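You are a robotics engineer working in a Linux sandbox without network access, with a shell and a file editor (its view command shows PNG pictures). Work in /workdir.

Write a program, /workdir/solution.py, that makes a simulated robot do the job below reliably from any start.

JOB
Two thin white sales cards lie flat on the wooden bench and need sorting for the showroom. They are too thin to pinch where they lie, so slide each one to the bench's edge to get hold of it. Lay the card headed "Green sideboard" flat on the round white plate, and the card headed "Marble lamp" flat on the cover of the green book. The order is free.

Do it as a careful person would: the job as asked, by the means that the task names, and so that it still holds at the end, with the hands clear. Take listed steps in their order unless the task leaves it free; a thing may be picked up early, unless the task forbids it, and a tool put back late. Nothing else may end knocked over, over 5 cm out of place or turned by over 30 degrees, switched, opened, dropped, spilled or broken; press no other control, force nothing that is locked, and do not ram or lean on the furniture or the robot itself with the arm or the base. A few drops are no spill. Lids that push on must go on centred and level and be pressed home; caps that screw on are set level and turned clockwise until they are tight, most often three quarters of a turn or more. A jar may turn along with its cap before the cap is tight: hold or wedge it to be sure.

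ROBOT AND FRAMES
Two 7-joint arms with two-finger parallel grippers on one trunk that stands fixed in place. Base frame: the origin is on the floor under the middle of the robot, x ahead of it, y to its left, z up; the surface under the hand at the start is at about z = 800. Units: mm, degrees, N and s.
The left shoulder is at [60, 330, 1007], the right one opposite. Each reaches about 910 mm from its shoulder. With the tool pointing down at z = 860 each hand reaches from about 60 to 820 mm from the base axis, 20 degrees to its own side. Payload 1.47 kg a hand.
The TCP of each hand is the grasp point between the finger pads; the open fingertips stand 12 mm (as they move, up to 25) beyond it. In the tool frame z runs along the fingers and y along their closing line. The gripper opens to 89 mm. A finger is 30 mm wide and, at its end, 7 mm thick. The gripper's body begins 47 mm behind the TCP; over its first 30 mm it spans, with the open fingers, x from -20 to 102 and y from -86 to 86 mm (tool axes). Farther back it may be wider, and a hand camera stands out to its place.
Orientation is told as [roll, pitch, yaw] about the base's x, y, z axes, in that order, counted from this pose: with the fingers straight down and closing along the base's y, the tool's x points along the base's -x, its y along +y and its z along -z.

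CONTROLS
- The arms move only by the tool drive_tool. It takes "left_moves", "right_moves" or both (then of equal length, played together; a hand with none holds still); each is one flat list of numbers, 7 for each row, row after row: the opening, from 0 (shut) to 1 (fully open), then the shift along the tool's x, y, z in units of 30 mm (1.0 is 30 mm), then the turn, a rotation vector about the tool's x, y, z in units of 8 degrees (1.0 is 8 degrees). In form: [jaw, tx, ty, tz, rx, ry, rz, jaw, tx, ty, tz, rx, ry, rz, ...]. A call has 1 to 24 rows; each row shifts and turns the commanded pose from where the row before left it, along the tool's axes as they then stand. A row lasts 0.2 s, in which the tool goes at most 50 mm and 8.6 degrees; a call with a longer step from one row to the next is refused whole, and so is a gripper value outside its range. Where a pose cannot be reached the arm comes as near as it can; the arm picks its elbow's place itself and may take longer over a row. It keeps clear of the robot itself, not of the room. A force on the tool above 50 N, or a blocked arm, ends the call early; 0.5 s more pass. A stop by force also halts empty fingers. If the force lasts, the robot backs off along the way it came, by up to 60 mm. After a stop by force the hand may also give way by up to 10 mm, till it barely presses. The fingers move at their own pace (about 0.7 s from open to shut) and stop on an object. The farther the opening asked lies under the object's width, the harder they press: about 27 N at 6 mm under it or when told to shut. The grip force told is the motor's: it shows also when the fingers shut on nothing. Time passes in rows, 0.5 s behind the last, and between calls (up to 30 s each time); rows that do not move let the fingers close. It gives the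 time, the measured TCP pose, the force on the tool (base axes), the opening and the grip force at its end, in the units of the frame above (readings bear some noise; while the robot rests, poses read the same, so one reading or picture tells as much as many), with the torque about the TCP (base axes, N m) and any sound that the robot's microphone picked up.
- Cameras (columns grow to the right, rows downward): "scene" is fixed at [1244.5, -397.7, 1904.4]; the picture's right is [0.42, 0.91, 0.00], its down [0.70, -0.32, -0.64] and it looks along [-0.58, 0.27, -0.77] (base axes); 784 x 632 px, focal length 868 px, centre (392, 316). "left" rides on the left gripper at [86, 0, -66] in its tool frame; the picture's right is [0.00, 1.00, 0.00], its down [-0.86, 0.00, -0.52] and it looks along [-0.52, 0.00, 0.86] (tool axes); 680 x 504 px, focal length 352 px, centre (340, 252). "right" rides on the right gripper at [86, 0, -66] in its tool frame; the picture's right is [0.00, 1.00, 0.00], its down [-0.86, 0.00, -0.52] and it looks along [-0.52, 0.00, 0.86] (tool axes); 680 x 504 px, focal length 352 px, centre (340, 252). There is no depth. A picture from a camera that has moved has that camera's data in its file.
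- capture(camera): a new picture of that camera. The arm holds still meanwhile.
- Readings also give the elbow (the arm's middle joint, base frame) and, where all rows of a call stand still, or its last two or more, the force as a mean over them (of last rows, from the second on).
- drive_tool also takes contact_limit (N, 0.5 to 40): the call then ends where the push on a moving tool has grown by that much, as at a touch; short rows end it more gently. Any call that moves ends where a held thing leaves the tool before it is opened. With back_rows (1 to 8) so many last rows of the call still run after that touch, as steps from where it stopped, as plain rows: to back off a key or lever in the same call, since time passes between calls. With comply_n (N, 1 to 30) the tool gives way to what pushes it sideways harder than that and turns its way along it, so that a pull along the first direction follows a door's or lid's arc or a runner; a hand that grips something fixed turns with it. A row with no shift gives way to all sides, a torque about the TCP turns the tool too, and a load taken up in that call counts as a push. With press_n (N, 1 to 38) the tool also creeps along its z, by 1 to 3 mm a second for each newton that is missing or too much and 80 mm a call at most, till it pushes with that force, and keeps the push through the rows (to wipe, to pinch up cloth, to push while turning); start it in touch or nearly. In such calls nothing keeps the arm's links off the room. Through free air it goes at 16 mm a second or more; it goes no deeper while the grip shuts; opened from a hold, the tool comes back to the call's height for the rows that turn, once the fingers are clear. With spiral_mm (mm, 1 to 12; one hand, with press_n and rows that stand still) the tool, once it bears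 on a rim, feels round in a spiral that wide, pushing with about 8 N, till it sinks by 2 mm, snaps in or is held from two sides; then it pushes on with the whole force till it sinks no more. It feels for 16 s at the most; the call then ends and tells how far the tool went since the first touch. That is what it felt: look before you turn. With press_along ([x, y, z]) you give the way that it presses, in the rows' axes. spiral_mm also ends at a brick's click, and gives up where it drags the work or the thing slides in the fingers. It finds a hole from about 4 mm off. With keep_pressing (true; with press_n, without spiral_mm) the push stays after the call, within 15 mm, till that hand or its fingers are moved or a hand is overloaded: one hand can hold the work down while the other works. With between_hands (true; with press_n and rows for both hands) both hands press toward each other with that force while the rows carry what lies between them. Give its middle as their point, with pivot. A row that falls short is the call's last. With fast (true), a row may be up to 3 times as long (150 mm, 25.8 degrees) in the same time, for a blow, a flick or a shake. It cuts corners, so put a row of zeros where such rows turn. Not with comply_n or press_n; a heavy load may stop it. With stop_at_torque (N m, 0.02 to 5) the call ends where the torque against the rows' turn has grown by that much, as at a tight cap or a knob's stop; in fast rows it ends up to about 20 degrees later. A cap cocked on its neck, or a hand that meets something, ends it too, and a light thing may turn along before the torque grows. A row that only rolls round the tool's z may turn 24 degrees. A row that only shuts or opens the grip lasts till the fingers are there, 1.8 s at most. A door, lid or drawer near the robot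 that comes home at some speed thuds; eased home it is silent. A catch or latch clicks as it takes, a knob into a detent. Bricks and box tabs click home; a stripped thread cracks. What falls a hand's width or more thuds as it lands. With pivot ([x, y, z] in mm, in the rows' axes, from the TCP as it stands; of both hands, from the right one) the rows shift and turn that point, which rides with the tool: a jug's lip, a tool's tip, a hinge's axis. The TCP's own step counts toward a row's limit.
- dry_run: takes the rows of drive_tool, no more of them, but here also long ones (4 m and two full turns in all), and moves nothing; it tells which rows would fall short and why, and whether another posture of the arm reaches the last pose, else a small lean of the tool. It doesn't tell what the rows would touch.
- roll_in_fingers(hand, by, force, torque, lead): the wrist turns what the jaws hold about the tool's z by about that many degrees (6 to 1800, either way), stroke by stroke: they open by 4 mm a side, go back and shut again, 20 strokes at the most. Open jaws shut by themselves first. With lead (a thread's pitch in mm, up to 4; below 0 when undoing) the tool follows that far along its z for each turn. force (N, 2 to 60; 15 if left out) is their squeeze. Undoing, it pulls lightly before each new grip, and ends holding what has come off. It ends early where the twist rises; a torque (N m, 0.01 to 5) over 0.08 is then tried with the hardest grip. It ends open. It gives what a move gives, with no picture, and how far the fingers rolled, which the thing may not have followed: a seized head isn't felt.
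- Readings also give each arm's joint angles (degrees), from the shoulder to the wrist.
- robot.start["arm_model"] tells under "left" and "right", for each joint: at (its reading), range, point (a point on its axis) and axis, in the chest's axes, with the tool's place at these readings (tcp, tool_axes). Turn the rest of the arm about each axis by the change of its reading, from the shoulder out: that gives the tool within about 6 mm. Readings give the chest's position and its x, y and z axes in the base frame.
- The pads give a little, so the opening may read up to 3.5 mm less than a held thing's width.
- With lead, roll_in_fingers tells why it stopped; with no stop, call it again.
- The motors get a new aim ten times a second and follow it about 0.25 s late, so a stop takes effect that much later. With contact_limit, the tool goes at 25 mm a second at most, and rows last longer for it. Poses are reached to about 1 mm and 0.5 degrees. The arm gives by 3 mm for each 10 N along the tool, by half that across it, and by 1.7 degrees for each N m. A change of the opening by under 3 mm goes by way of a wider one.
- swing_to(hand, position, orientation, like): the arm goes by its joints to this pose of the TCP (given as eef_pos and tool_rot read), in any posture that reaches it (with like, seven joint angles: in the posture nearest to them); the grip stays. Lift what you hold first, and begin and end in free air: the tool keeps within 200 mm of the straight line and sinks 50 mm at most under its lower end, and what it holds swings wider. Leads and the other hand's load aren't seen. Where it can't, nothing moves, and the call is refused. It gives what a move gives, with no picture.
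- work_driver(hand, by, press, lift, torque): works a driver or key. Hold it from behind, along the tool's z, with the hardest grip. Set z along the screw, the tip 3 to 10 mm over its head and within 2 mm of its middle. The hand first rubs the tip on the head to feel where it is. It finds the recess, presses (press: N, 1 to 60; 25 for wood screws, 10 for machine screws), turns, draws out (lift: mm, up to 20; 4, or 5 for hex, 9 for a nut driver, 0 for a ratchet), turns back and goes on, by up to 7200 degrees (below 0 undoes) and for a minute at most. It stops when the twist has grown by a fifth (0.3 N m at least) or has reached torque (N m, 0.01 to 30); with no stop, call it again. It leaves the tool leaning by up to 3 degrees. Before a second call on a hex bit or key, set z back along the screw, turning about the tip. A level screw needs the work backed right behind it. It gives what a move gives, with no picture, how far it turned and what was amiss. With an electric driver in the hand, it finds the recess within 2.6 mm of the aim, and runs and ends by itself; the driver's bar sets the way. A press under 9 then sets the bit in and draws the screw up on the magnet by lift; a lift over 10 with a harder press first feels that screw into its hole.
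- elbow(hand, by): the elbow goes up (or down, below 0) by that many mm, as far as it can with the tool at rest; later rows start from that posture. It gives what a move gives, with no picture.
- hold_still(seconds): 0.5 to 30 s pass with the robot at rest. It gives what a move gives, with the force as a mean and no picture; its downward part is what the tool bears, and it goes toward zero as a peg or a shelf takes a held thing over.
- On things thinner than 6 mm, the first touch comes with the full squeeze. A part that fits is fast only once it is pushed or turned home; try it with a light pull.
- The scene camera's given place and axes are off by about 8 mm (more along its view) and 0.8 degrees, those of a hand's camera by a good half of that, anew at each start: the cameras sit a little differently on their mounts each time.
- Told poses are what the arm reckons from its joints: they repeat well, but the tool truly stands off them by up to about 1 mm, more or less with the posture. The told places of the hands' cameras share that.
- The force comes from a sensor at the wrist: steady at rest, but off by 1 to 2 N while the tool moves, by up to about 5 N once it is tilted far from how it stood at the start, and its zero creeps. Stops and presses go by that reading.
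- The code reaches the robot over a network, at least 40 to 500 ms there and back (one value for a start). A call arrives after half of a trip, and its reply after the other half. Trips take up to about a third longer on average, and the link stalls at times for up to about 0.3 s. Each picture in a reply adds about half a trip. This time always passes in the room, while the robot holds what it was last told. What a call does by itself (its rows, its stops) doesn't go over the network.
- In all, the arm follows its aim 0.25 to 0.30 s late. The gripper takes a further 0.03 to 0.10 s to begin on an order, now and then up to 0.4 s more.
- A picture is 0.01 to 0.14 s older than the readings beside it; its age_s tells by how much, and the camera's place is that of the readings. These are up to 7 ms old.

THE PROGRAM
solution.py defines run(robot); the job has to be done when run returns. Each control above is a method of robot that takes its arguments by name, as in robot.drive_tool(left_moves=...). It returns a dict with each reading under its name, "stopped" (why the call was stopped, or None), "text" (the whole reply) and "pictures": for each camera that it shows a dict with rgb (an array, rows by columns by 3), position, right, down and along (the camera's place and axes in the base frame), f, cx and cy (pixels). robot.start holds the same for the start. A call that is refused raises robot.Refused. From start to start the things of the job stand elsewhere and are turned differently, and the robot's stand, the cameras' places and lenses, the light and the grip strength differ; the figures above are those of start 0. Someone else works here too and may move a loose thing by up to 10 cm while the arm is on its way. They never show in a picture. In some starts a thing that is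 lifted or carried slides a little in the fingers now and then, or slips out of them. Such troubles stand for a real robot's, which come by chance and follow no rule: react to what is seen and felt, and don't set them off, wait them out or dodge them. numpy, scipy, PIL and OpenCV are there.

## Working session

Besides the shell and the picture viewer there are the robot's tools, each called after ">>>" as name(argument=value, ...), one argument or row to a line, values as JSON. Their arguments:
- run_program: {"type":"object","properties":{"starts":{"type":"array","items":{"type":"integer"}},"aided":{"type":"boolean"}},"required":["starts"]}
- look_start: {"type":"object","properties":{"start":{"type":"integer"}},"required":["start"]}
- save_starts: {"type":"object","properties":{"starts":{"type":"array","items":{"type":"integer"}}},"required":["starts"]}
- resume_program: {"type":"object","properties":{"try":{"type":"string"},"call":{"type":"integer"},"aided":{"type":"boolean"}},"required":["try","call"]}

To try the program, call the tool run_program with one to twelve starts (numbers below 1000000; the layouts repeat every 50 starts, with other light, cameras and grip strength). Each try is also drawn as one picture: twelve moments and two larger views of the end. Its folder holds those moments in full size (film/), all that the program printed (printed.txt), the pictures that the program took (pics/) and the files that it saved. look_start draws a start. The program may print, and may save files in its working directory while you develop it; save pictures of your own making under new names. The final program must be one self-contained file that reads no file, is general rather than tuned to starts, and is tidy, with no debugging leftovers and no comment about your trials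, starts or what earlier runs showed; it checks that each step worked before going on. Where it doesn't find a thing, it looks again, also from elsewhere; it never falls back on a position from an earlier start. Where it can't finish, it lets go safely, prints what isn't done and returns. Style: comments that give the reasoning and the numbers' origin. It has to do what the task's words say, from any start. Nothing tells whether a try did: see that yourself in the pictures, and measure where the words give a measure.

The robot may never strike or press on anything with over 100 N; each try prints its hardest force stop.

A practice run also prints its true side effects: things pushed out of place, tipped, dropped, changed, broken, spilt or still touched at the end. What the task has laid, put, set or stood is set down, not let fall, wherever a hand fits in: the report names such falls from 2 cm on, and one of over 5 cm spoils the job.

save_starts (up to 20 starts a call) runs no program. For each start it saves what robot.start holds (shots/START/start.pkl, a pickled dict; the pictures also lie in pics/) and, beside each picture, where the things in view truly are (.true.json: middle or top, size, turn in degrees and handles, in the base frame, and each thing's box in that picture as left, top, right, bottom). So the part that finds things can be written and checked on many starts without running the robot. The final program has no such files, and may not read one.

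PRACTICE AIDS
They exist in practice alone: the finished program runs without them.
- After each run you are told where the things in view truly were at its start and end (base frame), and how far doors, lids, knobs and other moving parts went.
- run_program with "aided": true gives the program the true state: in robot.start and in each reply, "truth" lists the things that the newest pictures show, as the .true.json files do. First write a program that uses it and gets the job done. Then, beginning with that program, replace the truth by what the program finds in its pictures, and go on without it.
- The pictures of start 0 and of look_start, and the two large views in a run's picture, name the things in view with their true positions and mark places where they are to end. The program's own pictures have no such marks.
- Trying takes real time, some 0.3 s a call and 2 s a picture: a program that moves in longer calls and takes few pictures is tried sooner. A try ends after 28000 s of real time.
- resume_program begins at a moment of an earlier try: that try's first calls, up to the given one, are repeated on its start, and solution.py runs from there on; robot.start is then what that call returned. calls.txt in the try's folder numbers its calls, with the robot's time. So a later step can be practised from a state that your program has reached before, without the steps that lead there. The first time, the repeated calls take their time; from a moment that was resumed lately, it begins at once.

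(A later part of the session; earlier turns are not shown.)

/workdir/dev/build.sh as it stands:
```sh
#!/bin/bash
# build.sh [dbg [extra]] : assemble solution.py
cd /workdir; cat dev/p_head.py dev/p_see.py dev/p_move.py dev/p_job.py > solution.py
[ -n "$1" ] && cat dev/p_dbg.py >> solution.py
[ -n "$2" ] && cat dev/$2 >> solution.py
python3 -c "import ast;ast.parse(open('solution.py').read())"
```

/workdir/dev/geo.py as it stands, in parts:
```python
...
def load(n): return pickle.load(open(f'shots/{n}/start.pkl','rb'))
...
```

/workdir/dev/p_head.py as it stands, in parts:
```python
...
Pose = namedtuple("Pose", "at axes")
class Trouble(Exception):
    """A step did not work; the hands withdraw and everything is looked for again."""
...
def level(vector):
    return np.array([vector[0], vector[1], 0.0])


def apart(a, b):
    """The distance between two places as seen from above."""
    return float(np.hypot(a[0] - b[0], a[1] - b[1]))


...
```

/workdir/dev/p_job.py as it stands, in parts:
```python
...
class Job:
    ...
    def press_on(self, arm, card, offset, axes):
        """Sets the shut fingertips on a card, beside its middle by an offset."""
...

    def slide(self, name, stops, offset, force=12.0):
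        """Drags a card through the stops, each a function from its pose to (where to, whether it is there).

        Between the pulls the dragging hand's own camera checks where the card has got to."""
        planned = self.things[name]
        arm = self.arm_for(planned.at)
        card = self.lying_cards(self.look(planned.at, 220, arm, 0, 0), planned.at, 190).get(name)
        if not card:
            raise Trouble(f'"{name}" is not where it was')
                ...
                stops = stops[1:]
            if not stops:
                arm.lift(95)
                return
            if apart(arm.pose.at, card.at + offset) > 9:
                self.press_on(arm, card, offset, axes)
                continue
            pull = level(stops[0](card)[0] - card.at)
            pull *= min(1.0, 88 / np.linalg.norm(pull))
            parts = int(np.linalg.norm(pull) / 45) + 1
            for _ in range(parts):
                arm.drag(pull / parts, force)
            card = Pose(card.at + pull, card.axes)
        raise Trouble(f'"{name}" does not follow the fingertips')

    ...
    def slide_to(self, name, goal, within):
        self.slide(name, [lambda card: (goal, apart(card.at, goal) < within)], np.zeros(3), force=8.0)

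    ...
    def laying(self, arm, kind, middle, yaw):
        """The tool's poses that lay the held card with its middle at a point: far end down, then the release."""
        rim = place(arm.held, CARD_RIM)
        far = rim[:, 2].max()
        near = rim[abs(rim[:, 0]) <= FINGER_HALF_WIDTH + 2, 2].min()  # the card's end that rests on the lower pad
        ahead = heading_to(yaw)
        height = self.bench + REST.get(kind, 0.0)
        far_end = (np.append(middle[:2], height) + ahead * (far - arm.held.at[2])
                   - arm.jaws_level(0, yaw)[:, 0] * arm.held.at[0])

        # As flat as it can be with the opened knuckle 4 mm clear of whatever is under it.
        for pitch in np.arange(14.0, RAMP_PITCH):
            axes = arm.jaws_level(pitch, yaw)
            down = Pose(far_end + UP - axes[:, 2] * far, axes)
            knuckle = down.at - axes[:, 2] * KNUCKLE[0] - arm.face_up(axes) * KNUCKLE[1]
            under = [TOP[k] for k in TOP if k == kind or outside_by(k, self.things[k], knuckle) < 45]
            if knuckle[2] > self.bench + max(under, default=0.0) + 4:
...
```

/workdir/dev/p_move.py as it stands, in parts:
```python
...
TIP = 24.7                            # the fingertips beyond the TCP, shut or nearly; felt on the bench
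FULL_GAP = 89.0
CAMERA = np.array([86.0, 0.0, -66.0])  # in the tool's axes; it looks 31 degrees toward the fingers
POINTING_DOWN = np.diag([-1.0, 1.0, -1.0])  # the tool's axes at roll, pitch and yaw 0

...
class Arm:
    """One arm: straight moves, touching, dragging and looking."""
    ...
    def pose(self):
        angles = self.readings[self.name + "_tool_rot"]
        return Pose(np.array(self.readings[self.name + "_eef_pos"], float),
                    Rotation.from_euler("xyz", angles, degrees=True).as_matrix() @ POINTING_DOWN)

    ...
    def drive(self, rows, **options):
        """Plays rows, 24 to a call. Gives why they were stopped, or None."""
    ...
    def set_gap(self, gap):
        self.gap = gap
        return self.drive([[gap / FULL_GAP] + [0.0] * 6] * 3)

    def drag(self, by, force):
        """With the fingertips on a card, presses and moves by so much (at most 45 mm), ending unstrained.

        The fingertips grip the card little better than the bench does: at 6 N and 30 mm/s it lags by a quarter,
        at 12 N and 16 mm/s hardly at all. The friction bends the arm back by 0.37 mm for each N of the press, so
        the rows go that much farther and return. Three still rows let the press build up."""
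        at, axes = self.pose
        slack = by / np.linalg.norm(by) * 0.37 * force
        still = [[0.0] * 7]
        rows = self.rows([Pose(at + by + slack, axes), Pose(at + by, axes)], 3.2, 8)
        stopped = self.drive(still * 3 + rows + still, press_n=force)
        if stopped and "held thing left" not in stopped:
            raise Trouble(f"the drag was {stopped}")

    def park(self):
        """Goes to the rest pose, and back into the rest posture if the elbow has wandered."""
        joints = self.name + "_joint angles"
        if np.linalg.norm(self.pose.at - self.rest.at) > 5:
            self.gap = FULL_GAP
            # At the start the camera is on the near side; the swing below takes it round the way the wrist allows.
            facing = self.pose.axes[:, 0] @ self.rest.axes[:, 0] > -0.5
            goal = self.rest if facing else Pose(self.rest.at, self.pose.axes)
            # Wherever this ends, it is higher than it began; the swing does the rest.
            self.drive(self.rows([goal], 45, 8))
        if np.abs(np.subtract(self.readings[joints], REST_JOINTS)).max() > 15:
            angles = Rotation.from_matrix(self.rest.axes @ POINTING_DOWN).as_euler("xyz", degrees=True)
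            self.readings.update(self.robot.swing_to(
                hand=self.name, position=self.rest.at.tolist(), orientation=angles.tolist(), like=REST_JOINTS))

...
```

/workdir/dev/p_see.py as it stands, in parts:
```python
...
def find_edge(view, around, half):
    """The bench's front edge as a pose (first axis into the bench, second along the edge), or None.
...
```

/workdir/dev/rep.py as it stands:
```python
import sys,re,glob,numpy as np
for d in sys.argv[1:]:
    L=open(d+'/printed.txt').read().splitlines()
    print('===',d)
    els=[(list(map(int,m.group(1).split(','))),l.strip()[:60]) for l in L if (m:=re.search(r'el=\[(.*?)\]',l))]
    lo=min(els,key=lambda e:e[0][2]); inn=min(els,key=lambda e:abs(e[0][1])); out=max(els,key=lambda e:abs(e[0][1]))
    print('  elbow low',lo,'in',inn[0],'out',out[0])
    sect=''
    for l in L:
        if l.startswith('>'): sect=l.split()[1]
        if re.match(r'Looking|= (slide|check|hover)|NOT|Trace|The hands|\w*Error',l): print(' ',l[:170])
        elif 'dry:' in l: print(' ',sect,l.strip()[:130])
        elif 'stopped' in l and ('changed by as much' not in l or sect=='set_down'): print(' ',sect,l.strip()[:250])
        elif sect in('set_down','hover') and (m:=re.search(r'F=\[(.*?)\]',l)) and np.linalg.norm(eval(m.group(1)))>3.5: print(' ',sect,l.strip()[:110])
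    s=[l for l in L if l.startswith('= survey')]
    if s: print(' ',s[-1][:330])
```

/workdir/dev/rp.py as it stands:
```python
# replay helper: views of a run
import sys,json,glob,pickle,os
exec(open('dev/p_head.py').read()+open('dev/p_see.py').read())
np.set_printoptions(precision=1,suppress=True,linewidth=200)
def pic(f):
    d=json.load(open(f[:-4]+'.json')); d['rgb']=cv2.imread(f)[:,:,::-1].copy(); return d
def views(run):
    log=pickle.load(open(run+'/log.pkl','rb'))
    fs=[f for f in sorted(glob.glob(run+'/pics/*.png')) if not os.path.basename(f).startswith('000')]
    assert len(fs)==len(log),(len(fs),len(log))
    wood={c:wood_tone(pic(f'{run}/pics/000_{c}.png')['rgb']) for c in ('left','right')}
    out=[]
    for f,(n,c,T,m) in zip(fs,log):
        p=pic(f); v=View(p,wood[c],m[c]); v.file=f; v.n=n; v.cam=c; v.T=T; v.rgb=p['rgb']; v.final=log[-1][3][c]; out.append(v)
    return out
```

```bash
cd /workdir && cat > dev/ed.py <<'E'
H,S,M,J,D=['dev/p_%s.py'%n for n in ('head','see','move','job','dbg')]
def sub(p,a,b):
    s=open(p).read(); assert s.count(a)==1,(p,a,s.count(a)); open(p,'w').write(s.replace(a,b))
def between(p,a,b,new):
    s=open(p).read(); assert s.count(a)==1,(p,a,s.count(a)); i=s.index(a); j=s.index(b,i); open(p,'w').write(s[:i]+new+s[j:])
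E
python3 - <<'E'
exec(open('dev/ed.py').read())
between(M,'    def drag(self, by, force):','    def park(self):','''    def drag(self, by):
        """With the fingertips on a card, presses and moves by so much. Tells whether it went all the way.

        The card creeps under the fingertips, the more the faster they go: with 8 N at 9 mm/s it lags by 3 %.
        Its friction (4 N) bends the arm back by 3 mm, so the rows go that much farther and return. Should a
        fingertip catch, the limit ends the pull; at this pace the stop's delay adds only 15 N."""
        still = [[0.0] * 7]
        self.drive(still * 6, press_n=DRAG_FORCE)
        at, axes = self.pose
        rows = self.rows([Pose(at + by + by / np.linalg.norm(by) * 3, axes), Pose(at + by, axes)], 1.8, 8)
        return not self.drive(rows + still, press_n=DRAG_FORCE, contact_limit=12)

''')
sub(M,'''FULL_GAP = 89.0
''','''FULL_GAP = 89.0
DRAG_FORCE = 8.0
''')
sub(J,'def slide(self, name, stops, offset, force=12.0):','def slide(self, name, stops, offset):')
between(J,'''            pull *= min(1.0, 88 / np.linalg.norm(pull))''','''        raise Trouble(f'"{name}" does not follow''','''            start = arm.pose.at
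            unhindered = arm.drag(pull * min(1.0, 80 / np.linalg.norm(pull)))
            card = Pose(card.at + level(arm.pose.at - start), card.axes)
            if not unhindered:
                self.press_on(arm, card, offset, axes)
''')
sub(J,'np.zeros(3), force=8.0)','np.zeros(3))')
sub(J,'''        far_end = (np.append(middle[:2], height) + ahead * (far - arm.held.at[2])
''','''        # On a level surface the card skids on by about 4 mm as it comes down; the plate's slope stops it.
        skid = 0.0 if kind == "plate" else 4.0
        far_end = (np.append(middle[:2], height) + ahead * (far - arm.held.at[2] - skid)
''')
E
dev/build.sh dbg && echo ok
```

```text
ok
```

>>> run_program(
  starts=[8,10,11,12,13,14],
  aided=true,
)

```text
start 8: the program ran to its end; ended at 387 s after 229 calls; force stops 0; side effects: none; picture: runs/018_start8/film.png
truly, at the start (base frame, mm): sideboard sales card middle [335.0, 0.0, 800.0], turned -21.0 degrees; side plate middle [668.0, 194.0, 810.0], turned -49.0 degrees; lamp sales card middle [426.0, -216.0, 800.0], turned -167.0 degrees; dark linen book middle [626.0, -88.0, 814.0], turned -95.0 degrees; kitchen scale tare button middle [579.0, -415.0, 819.0], slid to -0.0 (shut 0.0, open 2.0); left cabinet door middle [806.0, 165.0, 1000.0], turned to 0.0 degrees (shut 0.0, open 100.0); kitchen scale middle [665.0, -360.0, 809.0], turned -90.0 degrees; glass candle holder middle [610.0, -540.0, 865.0], turned -90.0 degrees; ink pad lid middle [748.0, 414.0, 814.0], turned to -0.0 degrees (shut 0.0, open 175.0); ink pad middle [749.0, 414.0, 806.0], turned -90.0 degrees; right cabinet door middle [806.0, -65.0, 1000.0], turned to 0.0 degrees (shut 0.0, open 100.0)
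truly, at the end (base frame, mm): sideboard sales card middle [670.0, 190.0, 809.0], turned 5.0 degrees; side plate middle [668.0, 194.0, 810.0], turned -49.0 degrees; lamp sales card middle [629.0, -85.0, 828.0], turned 172.0 degrees; dark linen book middle [626.0, -88.0, 814.0], turned -95.0 degrees; kitchen scale tare button middle [579.0, -415.0, 819.0], slid to -0.0 (shut 0.0, open 2.0); glass candle holder middle [610.0, -540.0, 865.0], turned -90.0 degrees; kitchen scale middle [665.0, -360.0, 809.0], turned -90.0 degrees
truly, parts that move: kitchen scale tare button slides from 0 (shut) to 2 (open) mm: -0 at the start, -0 to -0 on the way, -0 at the end; left cabinet door turns from 0 (shut) to 100 (open) degrees: 0 at the start, 0 to 0 on the way, 0 at the end; ink pad lid turns from 0 (shut) to 175 (open) degrees: -0 at the start, -0 to -0 on the way, -0 at the end; right cabinet door turns from 0 (shut) to 100 (open) degrees: 0 at the start, 0 to 0 on the way, 0 at the end
 -0.8  1.8] yerr 0.5 tilt 2.7/4 | edge [ 268.7 -103.2  800.9] -0.0
> withdraw
    [229] t=386.6 drive l [392.0, 382.4, 1149.9] F=[-1.0, 0.1, 0.0] w=89.0 q=[43, -53, -29, 127, -30, 82, 19] el=[-73, 490, 1220] 
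"Green sideboard" lies on the plate.
"Marble lamp" lies on the book.

start 10: the program ran to its end; ended at 351 s after 190 calls; force stops 0; side effects: none; picture: runs/018_start10/film.png
truly, at the start (base frame, mm): sideboard sales card middle [506.0, 222.0, 800.0], turned 111.0 degrees; side plate middle [756.0, 120.0, 810.0], turned 90.0 degrees; lamp sales card middle [505.0, -125.0, 800.0], turned 128.0 degrees; dark linen book middle [711.0, -157.0, 814.0], turned 127.0 degrees
truly, at the end (base frame, mm): sideboard sales card middle [753.0, 118.0, 809.0], turned 127.0 degrees; side plate middle [756.0, 120.0, 810.0], turned 90.0 degrees; lamp sales card middle [712.0, -147.0, 828.0], turned 113.0 degrees; dark linen book middle [711.0, -157.0, 814.0], turned 127.0 degrees
truly, parts that move: kitchen scale tare button slides from 0 (shut) to 2 (open) mm: -0 at the start, -0 to -0 on the way, -0 at the end; left cabinet door turns from 0 (shut) to 100 (open) degrees: 0 at the start, 0 to 0 on the way, 0 at the end; ink pad lid turns from 0 (shut) to 175 (open) degrees: -0 at the start, -0 to -0 on the way, -0 at the end; right cabinet door turns from 0 (shut) to 100 (open) degrees: 0 at the start, 0 to 0 on the way, 0 at the end
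 -0.2 -1.8] yerr 0.3 tilt 0.0/0 | edge [370.2  40.1 801.6] -0.0
> withdraw
    [190] t=350.5 drive r [390.5, -378.5, 1148.5] F=[0.0, -0.2, -0.4] w=88.8 q=[35, -50, -25, 128, -25, 79, 15] el=[-87, -460, 1231] 
"Green sideboard" lies on the plate.
"Marble lamp" lies on the book.

start 11: the program ran to its end; ended at 417 s after 259 calls; force stops 0; side effects: none; picture: runs/018_start11/film.png
truly, at the start (base frame, mm): sideboard sales card middle [421.0, 156.0, 800.0], turned -12.0 degrees; side plate middle [649.0, 219.0, 810.0], turned -18.0 degrees; lamp sales card middle [453.0, -192.0, 800.0], turned 31.0 degrees; dark linen book middle [709.0, -187.0, 814.0], turned 131.0 degrees; kitchen scale tare button middle [679.0, -465.0, 819.0], slid to -0.0 (shut 0.0, open 2.0)
truly, at the end (base frame, mm): sideboard sales card middle [648.0, 218.0, 809.0], turned 22.0 degrees; side plate middle [649.0, 219.0, 810.0], turned -18.0 degrees; lamp sales card middle [711.0, -189.0, 828.0], turned -12.0 degrees; dark linen book middle [709.0, -187.0, 814.0], turned 131.0 degrees; kitchen scale tare button middle [679.0, -465.0, 819.0], slid to -0.0 (shut 0.0, open 2.0)
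truly, parts that move: kitchen scale tare button slides from 0 (shut) to 2 (open) mm: -0 at the start, -0 to -0 on the way, -0 at the end; ink pad lid turns from 0 (shut) to 175 (open) degrees: -0 at the start, -0 to -0 on the way, -0 at the end; left cabinet door turns from 0 (shut) to 100 (open) degrees: 0 at the start, 0 to 0 on the way, 0 at the end; right cabinet door turns from 0 (shut) to 100 (open) degrees: 0 at the start, 0 to 0 on the way, 0 at the end
-2.  -2.5] yerr -0.2 tilt 3.0/2 | edge [ 370.1 -163.6  800.3] -0.0
> withdraw
    [259] t=417.1 drive l [393.3, 380.8, 1150.8] F=[-0.2, 0.4, 0.5] w=88.8 q=[32, -48, -24, 127, -22, 78, 13] el=[-87, 446, 1238] 
"Green sideboard" lies on the plate.
"Marble lamp" lies on the book.

start 12: the program ran to its end; ended at 390 s after 187 calls; force stops 0; side effects: none; picture: runs/018_start12/film.png
truly, at the start (base frame, mm): sideboard sales card middle [417.0, 115.0, 800.0], turned -142.0 degrees; side plate middle [672.0, 338.0, 810.0], turned 0.0 degrees; lamp sales card middle [470.0, -16.0, 800.0], turned 7.0 degrees; dark linen book middle [658.0, -62.0, 814.0], turned -177.0 degrees; right cabinet door middle [806.0, -65.0, 1000.0], turned to 0.0 degrees (shut 0.0, open 100.0); kitchen scale tare button middle [579.0, -415.0, 819.0], slid to -0.0 (shut 0.0, open 2.0); kitchen scale middle [665.0, -360.0, 809.0], turned -90.0 degrees; left cabinet door middle [806.0, 165.0, 1000.0], turned to 0.0 degrees (shut 0.0, open 100.0)
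truly, at the end (base frame, mm): sideboard sales card middle [672.0, 337.0, 811.0], turned -105.0 degrees; side plate middle [672.0, 338.0, 810.0], turned 0.0 degrees; lamp sales card middle [661.0, -61.0, 828.0], turned -8.0 degrees; dark linen book middle [658.0, -62.0, 814.0], turned -177.0 degrees; kitchen scale tare button middle [579.0, -415.0, 819.0], slid to -0.0 (shut 0.0, open 2.0); glass candle holder middle [610.0, -540.0, 865.0], turned -90.0 degrees; kitchen scale middle [665.0, -360.0, 809.0], turned -90.0 degrees
truly, parts that move: right cabinet door turns from 0 (shut) to 100 (open) degrees: 0 at the start, 0 to 0 on the way, 0 at the end; kitchen scale tare button slides from 0 (shut) to 2 (open) mm: -0 at the start, -0 to -0 on the way, -0 at the end; left cabinet door turns from 0 (shut) to 100 (open) degrees: 0 at the start, 0 to 0 on the way, 0 at the end; ink pad lid turns from 0 (shut) to 175 (open) degrees: -0 at the start, -0 to -0 on the way, -0 at the end
 0.4 -5.5] yerr 0.1 tilt 0.0/0 | edge [ 268.3 -103.8  800.4] 0.3
> withdraw
    [187] t=390.2 drive r [390.3, -381.4, 1148.0] F=[0.1, 0.5, -0.8] w=88.8 q=[40, -52, -28, 128, -28, 81, 18] el=[-79, -481, 1222] 
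"Green sideboard" lies on the plate.
"Marble lamp" lies on the book.

start 13: the program ran to its end; ended at 222 s after 144 calls; force stops 0; side effects: none; picture: runs/018_start13/film.png
truly, at the start (base frame, mm): sideboard sales card middle [432.0, 109.0, 800.0], turned -6.0 degrees; side plate middle [642.0, 320.0, 810.0], turned 147.0 degrees; lamp sales card middle [450.0, -140.0, 800.0], turned 26.0 degrees; dark linen book middle [693.0, -33.0, 814.0], turned 19.0 degrees; kitchen scale tare button middle [679.0, -415.0, 819.0], slid to -0.0 (shut 0.0, open 2.0)
truly, at the end (base frame, mm): sideboard sales card middle [640.0, 316.0, 809.0], turned 30.0 degrees; side plate middle [641.0, 319.0, 810.0], turned 147.0 degrees; lamp sales card middle [692.0, -33.0, 828.0], turned 15.0 degrees; dark linen book middle [693.0, -33.0, 814.0], turned 19.0 degrees; kitchen scale tare button middle [679.0, -415.0, 819.0], slid to -0.0 (shut 0.0, open 2.0)
truly, parts that move: kitchen scale tare button slides from 0 (shut) to 2 (open) mm: -0 at the start, -0 to -0 on the way, -0 at the end; left cabinet door turns from 0 (shut) to 100 (open) degrees: 0 at the start, 0 to 0 on the way, 0 at the end; right cabinet door turns from 0 (shut) to 100 (open) degrees: 0 at the start, 0 to 0 on the way, 0 at the end; ink pad lid turns from 0 (shut) to 175 (open) degrees: -0 at the start, -0 to -0 on the way, -0 at the end
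0.2 -4.8] yerr 0.1 tilt 0.0/0 | edge [ 368.2 -152.5  799.8] 0.1
> withdraw
    [144] t=221.9 drive r [390.3, -381.3, 1147.2] F=[-0.1, 0.7, -0.4] w=88.8 q=[40, -53, -28, 128, -28, 81, 18] el=[-79, -482, 1222] 
"Green sideboard" lies on the plate.
"Marble lamp" lies on the book.

start 14: the program ran to its end; ended at 337 s after 190 calls; force stops 0; side effects: none; picture: runs/018_start14/film.png
truly, at the start (base frame, mm): sideboard sales card middle [477.0, 75.0, 800.0], turned -9.0 degrees; side plate middle [573.0, 301.0, 810.0], turned 14.0 degrees; lamp sales card middle [453.0, -200.0, 800.0], turned 98.0 degrees; dark linen book middle [595.0, -128.0, 814.0], turned 97.0 degrees; kitchen scale tare button middle [629.0, -415.0, 819.0], slid to -0.0 (shut 0.0, open 2.0); kitchen scale middle [715.0, -360.0, 809.0], turned -90.0 degrees; right cabinet door middle [856.0, -65.0, 1000.0], turned to 0.0 degrees (shut 0.0, open 100.0)
truly, at the end (base frame, mm): sideboard sales card middle [573.0, 300.0, 810.0], turned 25.0 degrees; side plate middle [573.0, 301.0, 810.0], turned 14.0 degrees; lamp sales card middle [597.0, -128.0, 828.0], turned 86.0 degrees; dark linen book middle [595.0, -128.0, 814.0], turned 97.0 degrees; kitchen scale tare button middle [629.0, -415.0, 819.0], slid to -0.0 (shut 0.0, open 2.0); glass candle holder middle [660.0, -540.0, 865.0], turned -90.0 degrees
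truly, parts that move: kitchen scale tare button slides from 0 (shut) to 2 (open) mm: -0 at the start, -0 to -0 on the way, -0 at the end; right cabinet door turns from 0 (shut) to 100 (open) degrees: 0 at the start, 0 to 0 on the way, 0 at the end; left cabinet door turns from 0 (shut) to 100 (open) degrees: 0 at the start, 0 to 0 on the way, 0 at the end; ink pad lid turns from 0 (shut) to 175 (open) degrees: -0 at the start, -0 to -0 on the way, -0 at the end
6 -2.6] yerr -0.3 tilt 0.0/0 | edge [ 319.  -140.2  801.7] -0.0
> withdraw
    [190] t=336.5 drive r [390.4, -379.1, 1150.1] F=[-0.5, 0.1, -0.1] w=88.8 q=[41, -52, -28, 127, -28, 82, 19] el=[-77, -479, 1225] 
"Green sideboard" lies on the plate.
"Marble lamp" lies on the book.
```

```bash
cd /workdir; sed -i "s/= (slide|check|hover)/= (slide|check)/; s/print(' ',s\[-1\]\[:330\])/pass/" dev/rep.py; python3 dev/rep.py runs/018_start* | cut -c1-150; for n in 8 10 11 12 13 14; do echo $n $(sed -n '/> slide/,/= slide/p' runs/018_start$n/printed.txt | grep -c "changed by as much") $(grep -c "^> slide" runs/018_start$n/printed.txt); done
```

```text
=== runs/018_start10
  elbow low ([237, 191, 1202], '[177] t=321.5 drive l [728.5, 109.8, 860.5] F=[-0.7, -0.1, -') in [111, -169, 1252] out [18, -506, 1243]
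  Looking again: "Marble lamp" is not under the fingertips
  = slide Marbl [ 391.6 -101.8  800.8] err [-0.4 -0.8  0.8] yerr -0.2 tilt 0.2/0 edge [369.7 -93.3 801.6]
  = check_hold held [ 0.3 -0.  47.3] Marbl [ 438.5 -102.3  851.9] err [ 0.5 -0.3  0.9] yerr -0.1 tilt 9.4/9
  = check_hold held [-0.1 -0.  47.8] Marbl [ 711.5 -157.1  864.7] err [-0.5 -0.1 -0.3] yerr 0.2 tilt 23.2/23
  = slide Green [384.8 103.5 799.8] err [-0.2 -1.5 -0.2] yerr 0.4 tilt 0.3/0 edge [370.2  40.1 801.6]
  = check_hold held [-0.5  0.  40.8] Green [430.7 103.2 854.6] err [-0.3 -0.8  0.6] yerr -0.0 tilt 8.8/9
  = check_hold held [-1.5  0.  40.4] Green [761.6 122.9 857.9] err [-1.4 -0.1 -0.1] yerr -0.3 tilt 29.1/29
=== runs/018_start11
  elbow low ([-110, 532, 1145], '[157] t=251.7 drive l [368.3, 329.4, 1040.5] F=[0.0, 0.1, 0.') in [122, 177, 1255] out [-33, -550, 1185]
  Looking again: "Green sideboard" is not under the fingertips
  = slide Green [406.2 103.1 799.3] err [ 0.2 -0.9 -0.7] yerr -0.3 tilt 0.6/0 edge [369.5  19.7 800.3]
  = check_hold held [-1.3 -0.  60.6] Green [450.4 104.8 847.8] err [-0.6  0.8 -1.2] yerr 0.5 tilt 9.6/9
  = check_hold held [-2.2 -0.  60. ] Green [653.8 221.7 855.5] err [-1.2  0.7 -1.5] yerr -0.3 tilt 25.3/25
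  = slide Marbl [ 415.2 -123.7  799. ] err [ 0.2  0.3 -1. ] yerr -0.1 tilt 0.5/0 edge [ 370.1 -163.6  800.3]
  = check_hold held [-1.1 -0.  70.5] Marbl [ 461.  -124.4  846.5] err [-1.  -0.4  0.5] yerr -0.3 tilt 9.2/9
  = check_hold held [-1.7 -0.  70.8] Marbl [ 708.  -188.1  862.3] err [ 0.  -1.1  0.3] yerr -0.2 tilt 20.0/20
=== runs/018_start12
  elbow low ([-22, -557, 1181], '[40] t=77.5 drive r [392.1, -379.4, 1150.3] F=[0.1, 0.7, -0.') in [101, 140, 1233] out [-22, -557, 1181]
  Looking again: "Green sideboard" is not under the fingertips
  = slide Green [305.  105.2 798. ] err [ 1.  -0.8 -2. ] yerr -0.0 tilt 0.6/0 edge [272.3 114.2 800.4]
  = check_hold held [-0.6 -0.  58.1] Green [348.4 105.7 846.9] err [-0.6 -0.3 -0.1] yerr 0.0 tilt 9.6/10
  = check_hold held [-1.5 -0.  56.8] Green [675.1 342.6 859.2] err [-1.9 -0.4  1.2] yerr 0.1 tilt 24.0/24
  = slide Marbl [ 305.4 -104.   799.8] err [-0.6 -1.  -0.2] yerr 0.5 tilt 0.5/0 edge [ 268.3 -103.8  800.4]
  = check_hold held [ 0.6 -0.  61.6] Marbl [ 352.2 -103.9  847.2] err [0.2 0.1 0.2] yerr -0.2 tilt 9.4/9
  = check_hold held [ 0.9  0.  60.8] Marbl [657.9 -62.1 860.1] err [-0.1  0.9  0.1] yerr -0.5 tilt 21.1/21
=== runs/018_start13
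  elbow low ([-22, -559, 1179], '[81] t=125.0 drive r [389.2, -380.5, 1151.9] F=[-0.1, 0.7, -') in [137, -145, 1228] out [-22, -559, 1179]
  = slide Green [407.4 102.8 799. ] err [ 1.4 -1.2 -1. ] yerr -0.7 tilt 0.4/0 edge [369.7  19.3 799.8]
  = check_hold held [-1.  -0.  59.8] Green [450.1 103.6 847.6] err [-0.9 -0.4  0.6] yerr 0.9 tilt 9.1/9
  = check_hold held [-1.3  0.  59.5] Green [646.  324.7 857.1] err [-1.  -0.3  1.1] yerr -0.3 tilt 25.1/25
  = slide Marbl [ 411.  -104.9  799.2] err [ 0.   0.1 -0.8] yerr -0.2 tilt 0.4/0 edge [ 368.2 -152.5  799.8]
  = check_hold held [-1.1  0.  66.8] Marbl [ 457.6 -106.   846.4] err [ 0.6 -0.  -0.6] yerr -0.7 tilt 9.3/9
  = check_hold held [ 1.   0.  66.1] Marbl [691.9 -31.6 861.7] err [-0.1  1.4 -0.3] yerr -0.2 tilt 20.0/20
=== runs/018_start14
  elbow low ([-134, 491, 1165], '[22] t=41.6 drive l [368.6, 331.1, 1040.2] F=[0.0, 0.3, -0.3') in [132, 162, 1242] out [-32, -550, 1186]
  = slide Green [354.8 104.4 800.1] err [0.8 1.4 0.1] yerr -0.7 tilt 0.8/0 edge [321.3  98.8 801.7]
  = check_hold held [ 1.4  0.  60.7] Green [401.  103.8 849.5] err [ 1.  -0.2  0.5] yerr 0.1 tilt 9.5/10
  = check_hold held [ 1.4  0.  60.7] Green [578.6 304.9 858.9] err [ 0.6  0.9 -0.1] yerr -0.1 tilt 24.9/25
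  = slide Marbl [ 335.7 -107.6  800.4] err [0.7 1.4 0.4] yerr 0.1 tilt 0.2/0 edge [ 319.  -140.2  801.7]
  = check_hold held [ 0.3 -0.  41.3] Marbl [ 381.4 -107.7  853.6] err [ 0.4  1.3 -0.4] yerr -0.6 tilt 8.3/8
  = check_hold held [-0.5 -0.  41.3] Marbl [ 596.3 -128.5  858.3] err [ 0.3  0.5 -0.7] yerr -0.6 tilt 27.3/27
=== runs/018_start8
  elbow low ([-135, 493, 1162], '[22] t=40.3 drive l [368.5, 330.2, 1040.2] F=[-0.6, -0.1, -0') in [122, -142, 1230] out [-34, -547, 1188]
  = slide Green [306.3  87.9 800. ] err [-0.7  0.9  0. ] yerr 0.5 tilt 0.5/0 edge [268.6  84.7 800.9]
  = check_hold held [ 0.9  0.  60.5] Green [350.8  87.9 849.5] err [-1.2 -0.1  0.5] yerr 0.1 tilt 9.3/9
  = check_hold held [ 0.3 -0.  64. ] Green [676.2 198.3 858.3] err [-0.8  0.3  0.3] yerr 0.7 tilt 23.8/24
  = slide Marbl [ 307.1 -109.3  800.1] err [-0.9  0.7  0.1] yerr 0.5 tilt 0.7/0 edge [ 268.7 -103.2  800.9]
  = check_hold held [-1.7 -0.  62.3] Marbl [ 352.8 -109.2  849.3] err [-0.2 -0.2  0.3] yerr 0.1 tilt 8.8/9
  = check_hold held [-0.4  0.  64.2] Marbl [628.6 -88.4 862.3] err [ 1.6 -0.4 -0.7] yerr 0.2 tilt 21.1/21
  = slide Marbl [628.3 -85.6 827.5] err [-0.7 -0.6 -0.5] yerr 0.3 tilt 0.4/0 edge [ 268.7 -103.2  800.9]
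8 3 3
10 4 3
11 3 3
12 3 3
13 2 2
14 2 2
```

```bash
cd /workdir
cat > dev/x_drop.py <<'E'

# fault injection: the first carry of each card lets go of it so many mm short of the target
_SHORT={}
_done=set(); _mv=Arm.move
def _move(self,*goals,**k):
    if self.held and k.get('turn_step')==5 and len(goals)==2 and self.name not in _done:
        _done.add(self.name)
        key=int(abs(self.robot.start['left_eef_pos'][0]*10+self.robot.start['right_eef_pos'][1]*10))
        options=_OPTIONS
        short=options[(key+(self.name=='left')*3)%len(options)]
        a,b=goals; d=apart(a.at,b.at); f=max(0,1-short/d)
        _mv(self,a,Pose(a.at+(b.at-a.at)*f,b.axes),**k)
        self.set_gap(40.0); self.set_gap(0.0); self.held=None
        print('Looking INJECTED drop',self.name,short)
        raise Trouble('the card slipped out of the fingers')
    return _mv(self,*goals,**k)
Arm.move=_move
_OPTIONS=[0,40,75,105,135,170,400]
E
python3 - <<'E'
import pickle
O=[0,40,75,105,135,170,400]
for n in range(20):
    s=pickle.load(open(f'shots/{n}/start.pkl','rb')); k=int(abs(s['left_eef_pos'][0]*10+s['right_eef_pos'][1]*10))
    print(n,'plate',O[(k+3)%7],'book',O[k%7],end=' | ')
E
dev/build.sh dbg x_drop.py
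```

```text
0 plate 170 book 75 | 1 plate 135 book 40 | 2 plate 105 book 0 | 3 plate 135 book 40 | 4 plate 105 book 0 | 5 plate 105 book 0 | 6 plate 170 book 75 | 7 plate 105 book 0 | 8 plate 135 book 40 | 9 plate 40 book 170 | 10 plate 105 book 0 | 11 plate 135 book 40 | 12 plate 40 book 170 | 13 plate 170 book 75 | 14 plate 40 book 170 | 15 plate 75 book 400 | 16 plate 0 book 135 | 17 plate 400 book 105 | 18 plate 135 book 40 | 19 plate 135 book 40 | 
```

>>> run_program(
  starts=[15,16,17,18,13,14,7],
  aided=true,
)

```text
start 15: the program ran to its end; ended at 736 s after 441 calls; force stops 0; side effects: none; picture: runs/019_start15/film.png
truly, at the start (base frame, mm): sideboard sales card middle [525.0, 115.0, 800.0], turned -179.0 degrees; side plate middle [726.0, 224.0, 810.0], turned 0.0 degrees; lamp sales card middle [457.0, -140.0, 800.0], turned -49.0 degrees; dark linen book middle [676.0, -191.0, 814.0], turned 68.0 degrees; left cabinet door middle [856.0, 114.0, 1000.0], turned to 0.0 degrees (shut 0.0, open 100.0)
truly, at the end (base frame, mm): sideboard sales card middle [571.0, 165.0, 800.0], turned -157.0 degrees; side plate middle [727.0, 225.0, 810.0], turned 2.0 degrees; lamp sales card middle [676.0, -193.0, 828.0], turned -114.0 degrees; dark linen book middle [676.0, -191.0, 814.0], turned 68.0 degrees; kitchen scale tare button middle [629.0, -465.0, 819.0], slid to -0.0 (shut 0.0, open 2.0)
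truly, parts that move: left cabinet door turns from 0 (shut) to 100 (open) degrees: 0 at the start, 0 to 0 on the way, 0 at the end; kitchen scale tare button slides from 0 (shut) to 2 (open) mm: -0 at the start, -0 to -0 on the way, -0 at the end; ink pad lid turns from 0 (shut) to 175 (open) degrees: -0 at the start, -0 to -0 on the way, -0 at the end; right cabinet door turns from 0 (shut) to 100 (open) degrees: 0 at the start, 0 to 0 on the way, 0 at the end
 w=88.8 q=[60, -61, -33, 126, -41, 91, 30] el=[-33, 549, 1187] 
    [441] t=735.7 swing l [389.6, 380.6, 1150.0] F=[-0.1, -0.2, -0.4] w=88.8 q=[41, -52, -28, 127, -28, 82, 18] el=[-78, 480, 1224] 
NOT DONE: "Green sideboard" is not on the plate.
"Marble lamp" lies on the book.

start 16: the program ran to its end; ended at 588 s after 367 calls; force stops 0; side effects: card was dropped, not set down; card doesn't lie flat; lamp sales card was let fall 7 cm into its place; picture: runs/019_start16/film.png
truly, at the start (base frame, mm): sideboard sales card middle [397.0, 174.0, 800.0], turned 122.0 degrees; side plate middle [716.0, 196.0, 810.0], turned 113.0 degrees; lamp sales card middle [355.0, -160.0, 800.0], turned 87.0 degrees; dark linen book middle [571.0, -76.0, 814.0], turned 165.0 degrees; kitchen scale tare button middle [629.0, -465.0, 819.0], slid to -0.0 (shut 0.0, open 2.0); kitchen scale middle [715.0, -410.0, 809.0], turned -90.0 degrees; right cabinet door middle [856.0, -115.0, 1000.0], turned to 0.0 degrees (shut 0.0, open 100.0); ink pad lid middle [743.0, 410.0, 814.0], turned to -0.0 degrees (shut 0.0, open 175.0)
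truly, at the end (base frame, mm): sideboard sales card middle [397.0, 174.0, 800.0], turned 122.0 degrees; side plate middle [716.0, 196.0, 810.0], turned 113.0 degrees; lamp sales card middle [438.0, -141.0, 819.0], turned 53.0 degrees; dark linen book middle [571.0, -76.0, 814.0], turned 165.0 degrees; kitchen scale tare button middle [629.0, -465.0, 819.0], slid to -0.0 (shut 0.0, open 2.0)
truly, parts that move: kitchen scale tare button slides from 0 (shut) to 2 (open) mm: -0 at the start, -0 to -0 on the way, -0 at the end; right cabinet door turns from 0 (shut) to 100 (open) degrees: 0 at the start, 0 to 0 on the way, 0 at the end; ink pad lid turns from 0 (shut) to 175 (open) degrees: -0 at the start, -0 to -0 on the way, -0 at the end; left cabinet door turns from 0 (shut) to 100 (open) degrees: 0 at the start, 0 to 0 on the way, 0 at the end
, -47, -22, 128, -19, 77, 10] el=[-94, -429, 1242] 
    [367] t=588.2 swing r [389.9, -379.7, 1149.3] F=[0.2, -0.3, 0.8] w=88.8 q=[41, -52, -28, 127, -28, 82, 19] el=[-78, -480, 1224] 
NOT DONE: "Green sideboard" is not on the plate.
NOT DONE: "Marble lamp" is not on the book.

start 17: the program ran to its end; ended at 580 s after 295 calls; force stops 0; side effects: none; picture: runs/019_start17/film.png
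truly, at the start (base frame, mm): sideboard sales card middle [416.0, 231.0, 800.0], turned 38.0 degrees; side plate middle [635.0, 234.0, 810.0], turned -88.0 degrees; lamp sales card middle [379.0, -197.0, 800.0], turned 6.0 degrees; dark linen book middle [605.0, -98.0, 814.0], turned -41.0 degrees; kitchen scale tare button middle [629.0, -415.0, 819.0], slid to -0.0 (shut 0.0, open 2.0); kitchen scale middle [715.0, -360.0, 809.0], turned -90.0 degrees; right cabinet door middle [856.0, -65.0, 1000.0], turned to 0.0 degrees (shut 0.0, open 100.0)
truly, at the end (base frame, mm): sideboard sales card middle [637.0, 227.0, 810.0], turned 85.0 degrees; side plate middle [635.0, 234.0, 810.0], turned -88.0 degrees; lamp sales card middle [604.0, -98.0, 828.0], turned -42.0 degrees; dark linen book middle [605.0, -98.0, 814.0], turned -41.0 degrees; kitchen scale tare button middle [629.0, -415.0, 819.0], slid to -0.0 (shut 0.0, open 2.0); glass candle holder middle [660.0, -540.0, 865.0], turned -90.0 degrees
truly, parts that move: kitchen scale tare button slides from 0 (shut) to 2 (open) mm: -0 at the start, -0 to -0 on the way, -0 at the end; right cabinet door turns from 0 (shut) to 100 (open) degrees: 0 at the start, 0 to 0 on the way, 0 at the end; left cabinet door turns from 0 (shut) to 100 (open) degrees: 0 at the start, 0 to 0 on the way, 0 at the end; ink pad lid turns from 0 (shut) to 175 (open) degrees: -0 at the start, -0 to -0 on the way, -0 at the end
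.1 -3. ] yerr -0.1 tilt 0.0/0 | edge [ 321.7 -115.4  800.9] 0.2
> withdraw
    [295] t=579.9 drive r [390.3, -378.0, 1150.0] F=[0.8, -0.5, -1.0] w=88.8 q=[30, -48, -23, 128, -22, 78, 12] el=[-91, -442, 1238] 
"Green sideboard" lies on the plate.
"Marble lamp" lies on the book.

start 18: the program ran to its end; ended at 656 s after 349 calls; force stops 0; side effects: card was dropped, not set down; card doesn't lie flat; picture: runs/019_start18/film.png
truly, at the start (base frame, mm): sideboard sales card middle [460.0, 153.0, 800.0], turned -143.0 degrees; side plate middle [691.0, 88.0, 810.0], turned 19.0 degrees; lamp sales card middle [321.0, -186.0, 800.0], turned -136.0 degrees; dark linen book middle [571.0, -227.0, 814.0], turned -53.0 degrees; left cabinet door middle [806.0, 65.0, 1000.0], turned to 0.0 degrees (shut 0.0, open 100.0); ink pad lid middle [748.0, 304.0, 814.0], turned to -0.0 degrees (shut 0.0, open 175.0); ink pad middle [749.0, 304.0, 806.0], turned -90.0 degrees
truly, at the end (base frame, mm): sideboard sales card middle [460.0, 153.0, 800.0], turned -143.0 degrees; side plate middle [691.0, 88.0, 810.0], turned 19.0 degrees; lamp sales card middle [417.0, -238.0, 814.0], turned -143.0 degrees; dark linen book middle [571.0, -227.0, 814.0], turned -53.0 degrees; kitchen scale tare button middle [579.0, -515.0, 819.0], slid to -0.0 (shut 0.0, open 2.0); kitchen scale middle [665.0, -460.0, 809.0], turned -90.0 degrees
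truly, parts that move: left cabinet door turns from 0 (shut) to 100 (open) degrees: 0 at the start, 0 to 0 on the way, 0 at the end; ink pad lid turns from 0 (shut) to 175 (open) degrees: -0 at the start, -0 to -0 on the way, -0 at the end; kitchen scale tare button slides from 0 (shut) to 2 (open) mm: -0 at the start, -0 to -0 on the way, -0 at the end; right cabinet door turns from 0 (shut) to 100 (open) degrees: 0 at the start, 0 to 0 on the way, 0 at the end
0, -24, -26, 145, -13, 58, 22] el=[14, -398, 1293] 
    [349] t=655.8 drive r [391.9, -378.7, 1149.5] F=[0.1, 0.4, -0.2] w=88.7 q=[32, -49, -24, 128, -22, 78, 13] el=[-88, -448, 1237] 
NOT DONE: "Green sideboard" is not on the plate.
NOT DONE: "Marble lamp" is not on the book.

start 13: the program ran to its end; ended at 548 s after 329 calls; force stops 0; side effects: card doesn't lie flat; picture: runs/019_start13/film.png
truly, at the start (base frame, mm): sideboard sales card middle [432.0, 109.0, 800.0], turned -6.0 degrees; side plate middle [642.0, 320.0, 810.0], turned 147.0 degrees; lamp sales card middle [450.0, -140.0, 800.0], turned 26.0 degrees; dark linen book middle [693.0, -33.0, 814.0], turned 19.0 degrees; kitchen scale tare button middle [679.0, -415.0, 819.0], slid to -0.0 (shut 0.0, open 2.0)
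truly, at the end (base frame, mm): sideboard sales card middle [438.0, 34.0, 800.0], turned -5.0 degrees; side plate middle [642.0, 320.0, 810.0], turned 147.0 degrees; lamp sales card middle [574.0, -87.0, 819.0], turned 24.0 degrees; dark linen book middle [693.0, -33.0, 814.0], turned 19.0 degrees; kitchen scale tare button middle [679.0, -415.0, 819.0], slid to -0.0 (shut 0.0, open 2.0)
truly, parts that move: kitchen scale tare button slides from 0 (shut) to 2 (open) mm: -0 at the start, -0 to -0 on the way, -0 at the end; left cabinet door turns from 0 (shut) to 100 (open) degrees: 0 at the start, 0 to 0 on the way, 0 at the end; right cabinet door turns from 0 (shut) to 100 (open) degrees: 0 at the start, 0 to 0 on the way, 0 at the end; ink pad lid turns from 0 (shut) to 175 (open) degrees: -0 at the start, -0 to -0 on the way, -0 at the end
4, -46, -20, 128, -17, 76, 8] el=[-97, -418, 1244] 
    [329] t=548.0 swing r [390.2, -380.0, 1149.7] F=[0.2, 0.9, -0.3] w=88.8 q=[41, -52, -28, 127, -28, 82, 18] el=[-77, -481, 1224] 
NOT DONE: "Green sideboard" is not on the plate.
NOT DONE: "Marble lamp" is not on the book.

start 14: the program ran to its end; ended at 758 s after 432 calls; force stops 0; side effects: none; picture: runs/019_start14/film.png
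truly, at the start (base frame, mm): sideboard sales card middle [477.0, 75.0, 800.0], turned -9.0 degrees; side plate middle [573.0, 301.0, 810.0], turned 14.0 degrees; lamp sales card middle [453.0, -200.0, 800.0], turned 98.0 degrees; dark linen book middle [595.0, -128.0, 814.0], turned 97.0 degrees; kitchen scale tare button middle [629.0, -415.0, 819.0], slid to -0.0 (shut 0.0, open 2.0); kitchen scale middle [715.0, -360.0, 809.0], turned -90.0 degrees; right cabinet door middle [856.0, -65.0, 1000.0], turned to 0.0 degrees (shut 0.0, open 100.0)
truly, at the end (base frame, mm): sideboard sales card middle [561.0, 289.0, 809.0], turned 74.0 degrees; side plate middle [560.0, 293.0, 810.0], turned 15.0 degrees; lamp sales card middle [597.0, -129.0, 828.0], turned 89.0 degrees; dark linen book middle [595.0, -128.0, 814.0], turned 97.0 degrees; kitchen scale tare button middle [629.0, -415.0, 819.0], slid to -0.0 (shut 0.0, open 2.0); glass candle holder middle [660.0, -540.0, 865.0], turned -90.0 degrees
truly, parts that move: kitchen scale tare button slides from 0 (shut) to 2 (open) mm: -0 at the start, -0 to -0 on the way, -0 at the end; right cabinet door turns from 0 (shut) to 100 (open) degrees: 0 at the start, 0 to 0 on the way, 0 at the end; left cabinet door turns from 0 (shut) to 100 (open) degrees: 0 at the start, 0 to 0 on the way, 0 at the end; ink pad lid turns from 0 (shut) to 175 (open) degrees: -0 at the start, -0 to -0 on the way, -0 at the end
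 0.5 -3. ] yerr -0.3 tilt 0.0/0 | edge [ 319.8 -108.8  800.9] 0.0
> withdraw
    [432] t=758.0 drive r [390.0, -379.6, 1148.7] F=[0.3, 0.6, 0.4] w=88.8 q=[41, -53, -28, 128, -28, 81, 19] el=[-79, -482, 1222] 
"Green sideboard" lies on the plate.
"Marble lamp" lies on the book.

start 7: the program ran to its end; ended at 447 s after 262 calls; force stops 0; side effects: card was dropped, not set down; lamp sales card was let fall 7 cm into its place; picture: runs/019_start7/film.png
truly, at the start (base frame, mm): sideboard sales card middle [454.0, 100.0, 800.0], turned 21.0 degrees; side plate middle [740.0, 143.0, 810.0], turned -27.0 degrees; lamp sales card middle [532.0, -183.0, 800.0], turned 178.0 degrees; dark linen book middle [731.0, -152.0, 814.0], turned 16.0 degrees; kitchen scale tare button middle [679.0, -515.0, 819.0], slid to -0.0 (shut 0.0, open 2.0); kitchen scale middle [765.0, -460.0, 809.0], turned -90.0 degrees; right cabinet door middle [906.0, -165.0, 1000.0], turned to 0.0 degrees (shut 0.0, open 100.0)
truly, at the end (base frame, mm): sideboard sales card middle [737.0, 138.0, 810.0], turned 55.0 degrees; side plate middle [739.0, 138.0, 810.0], turned -33.0 degrees; lamp sales card middle [709.0, -156.0, 828.0], turned -180.0 degrees; dark linen book middle [731.0, -152.0, 814.0], turned 16.0 degrees
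truly, parts that move: kitchen scale tare button slides from 0 (shut) to 2 (open) mm: -0 at the start, -0 to -0 on the way, -0 at the end; right cabinet door turns from 0 (shut) to 100 (open) degrees: 0 at the start, 0 to 0 on the way, 0 at the end; ink pad lid turns from 0 (shut) to 175 (open) degrees: -0 at the start, -0 to -0 on the way, -0 at the end; left cabinet door turns from 0 (shut) to 100 (open) degrees: 0 at the start, 0 to 0 on the way, 0 at the end
4 -0.  -3.7] yerr -0.0 tilt 0.0/0 | edge [367.6  33.8 800.5] -0.3
> withdraw
    [262] t=447.2 drive r [390.7, -381.0, 1148.0] F=[0.5, 0.1, 0.3] w=88.9 q=[48, -56, -30, 127, -33, 84, 23] el=[-65, -508, 1210] 
"Green sideboard" lies on the plate.
"Marble lamp" lies on the book.
```

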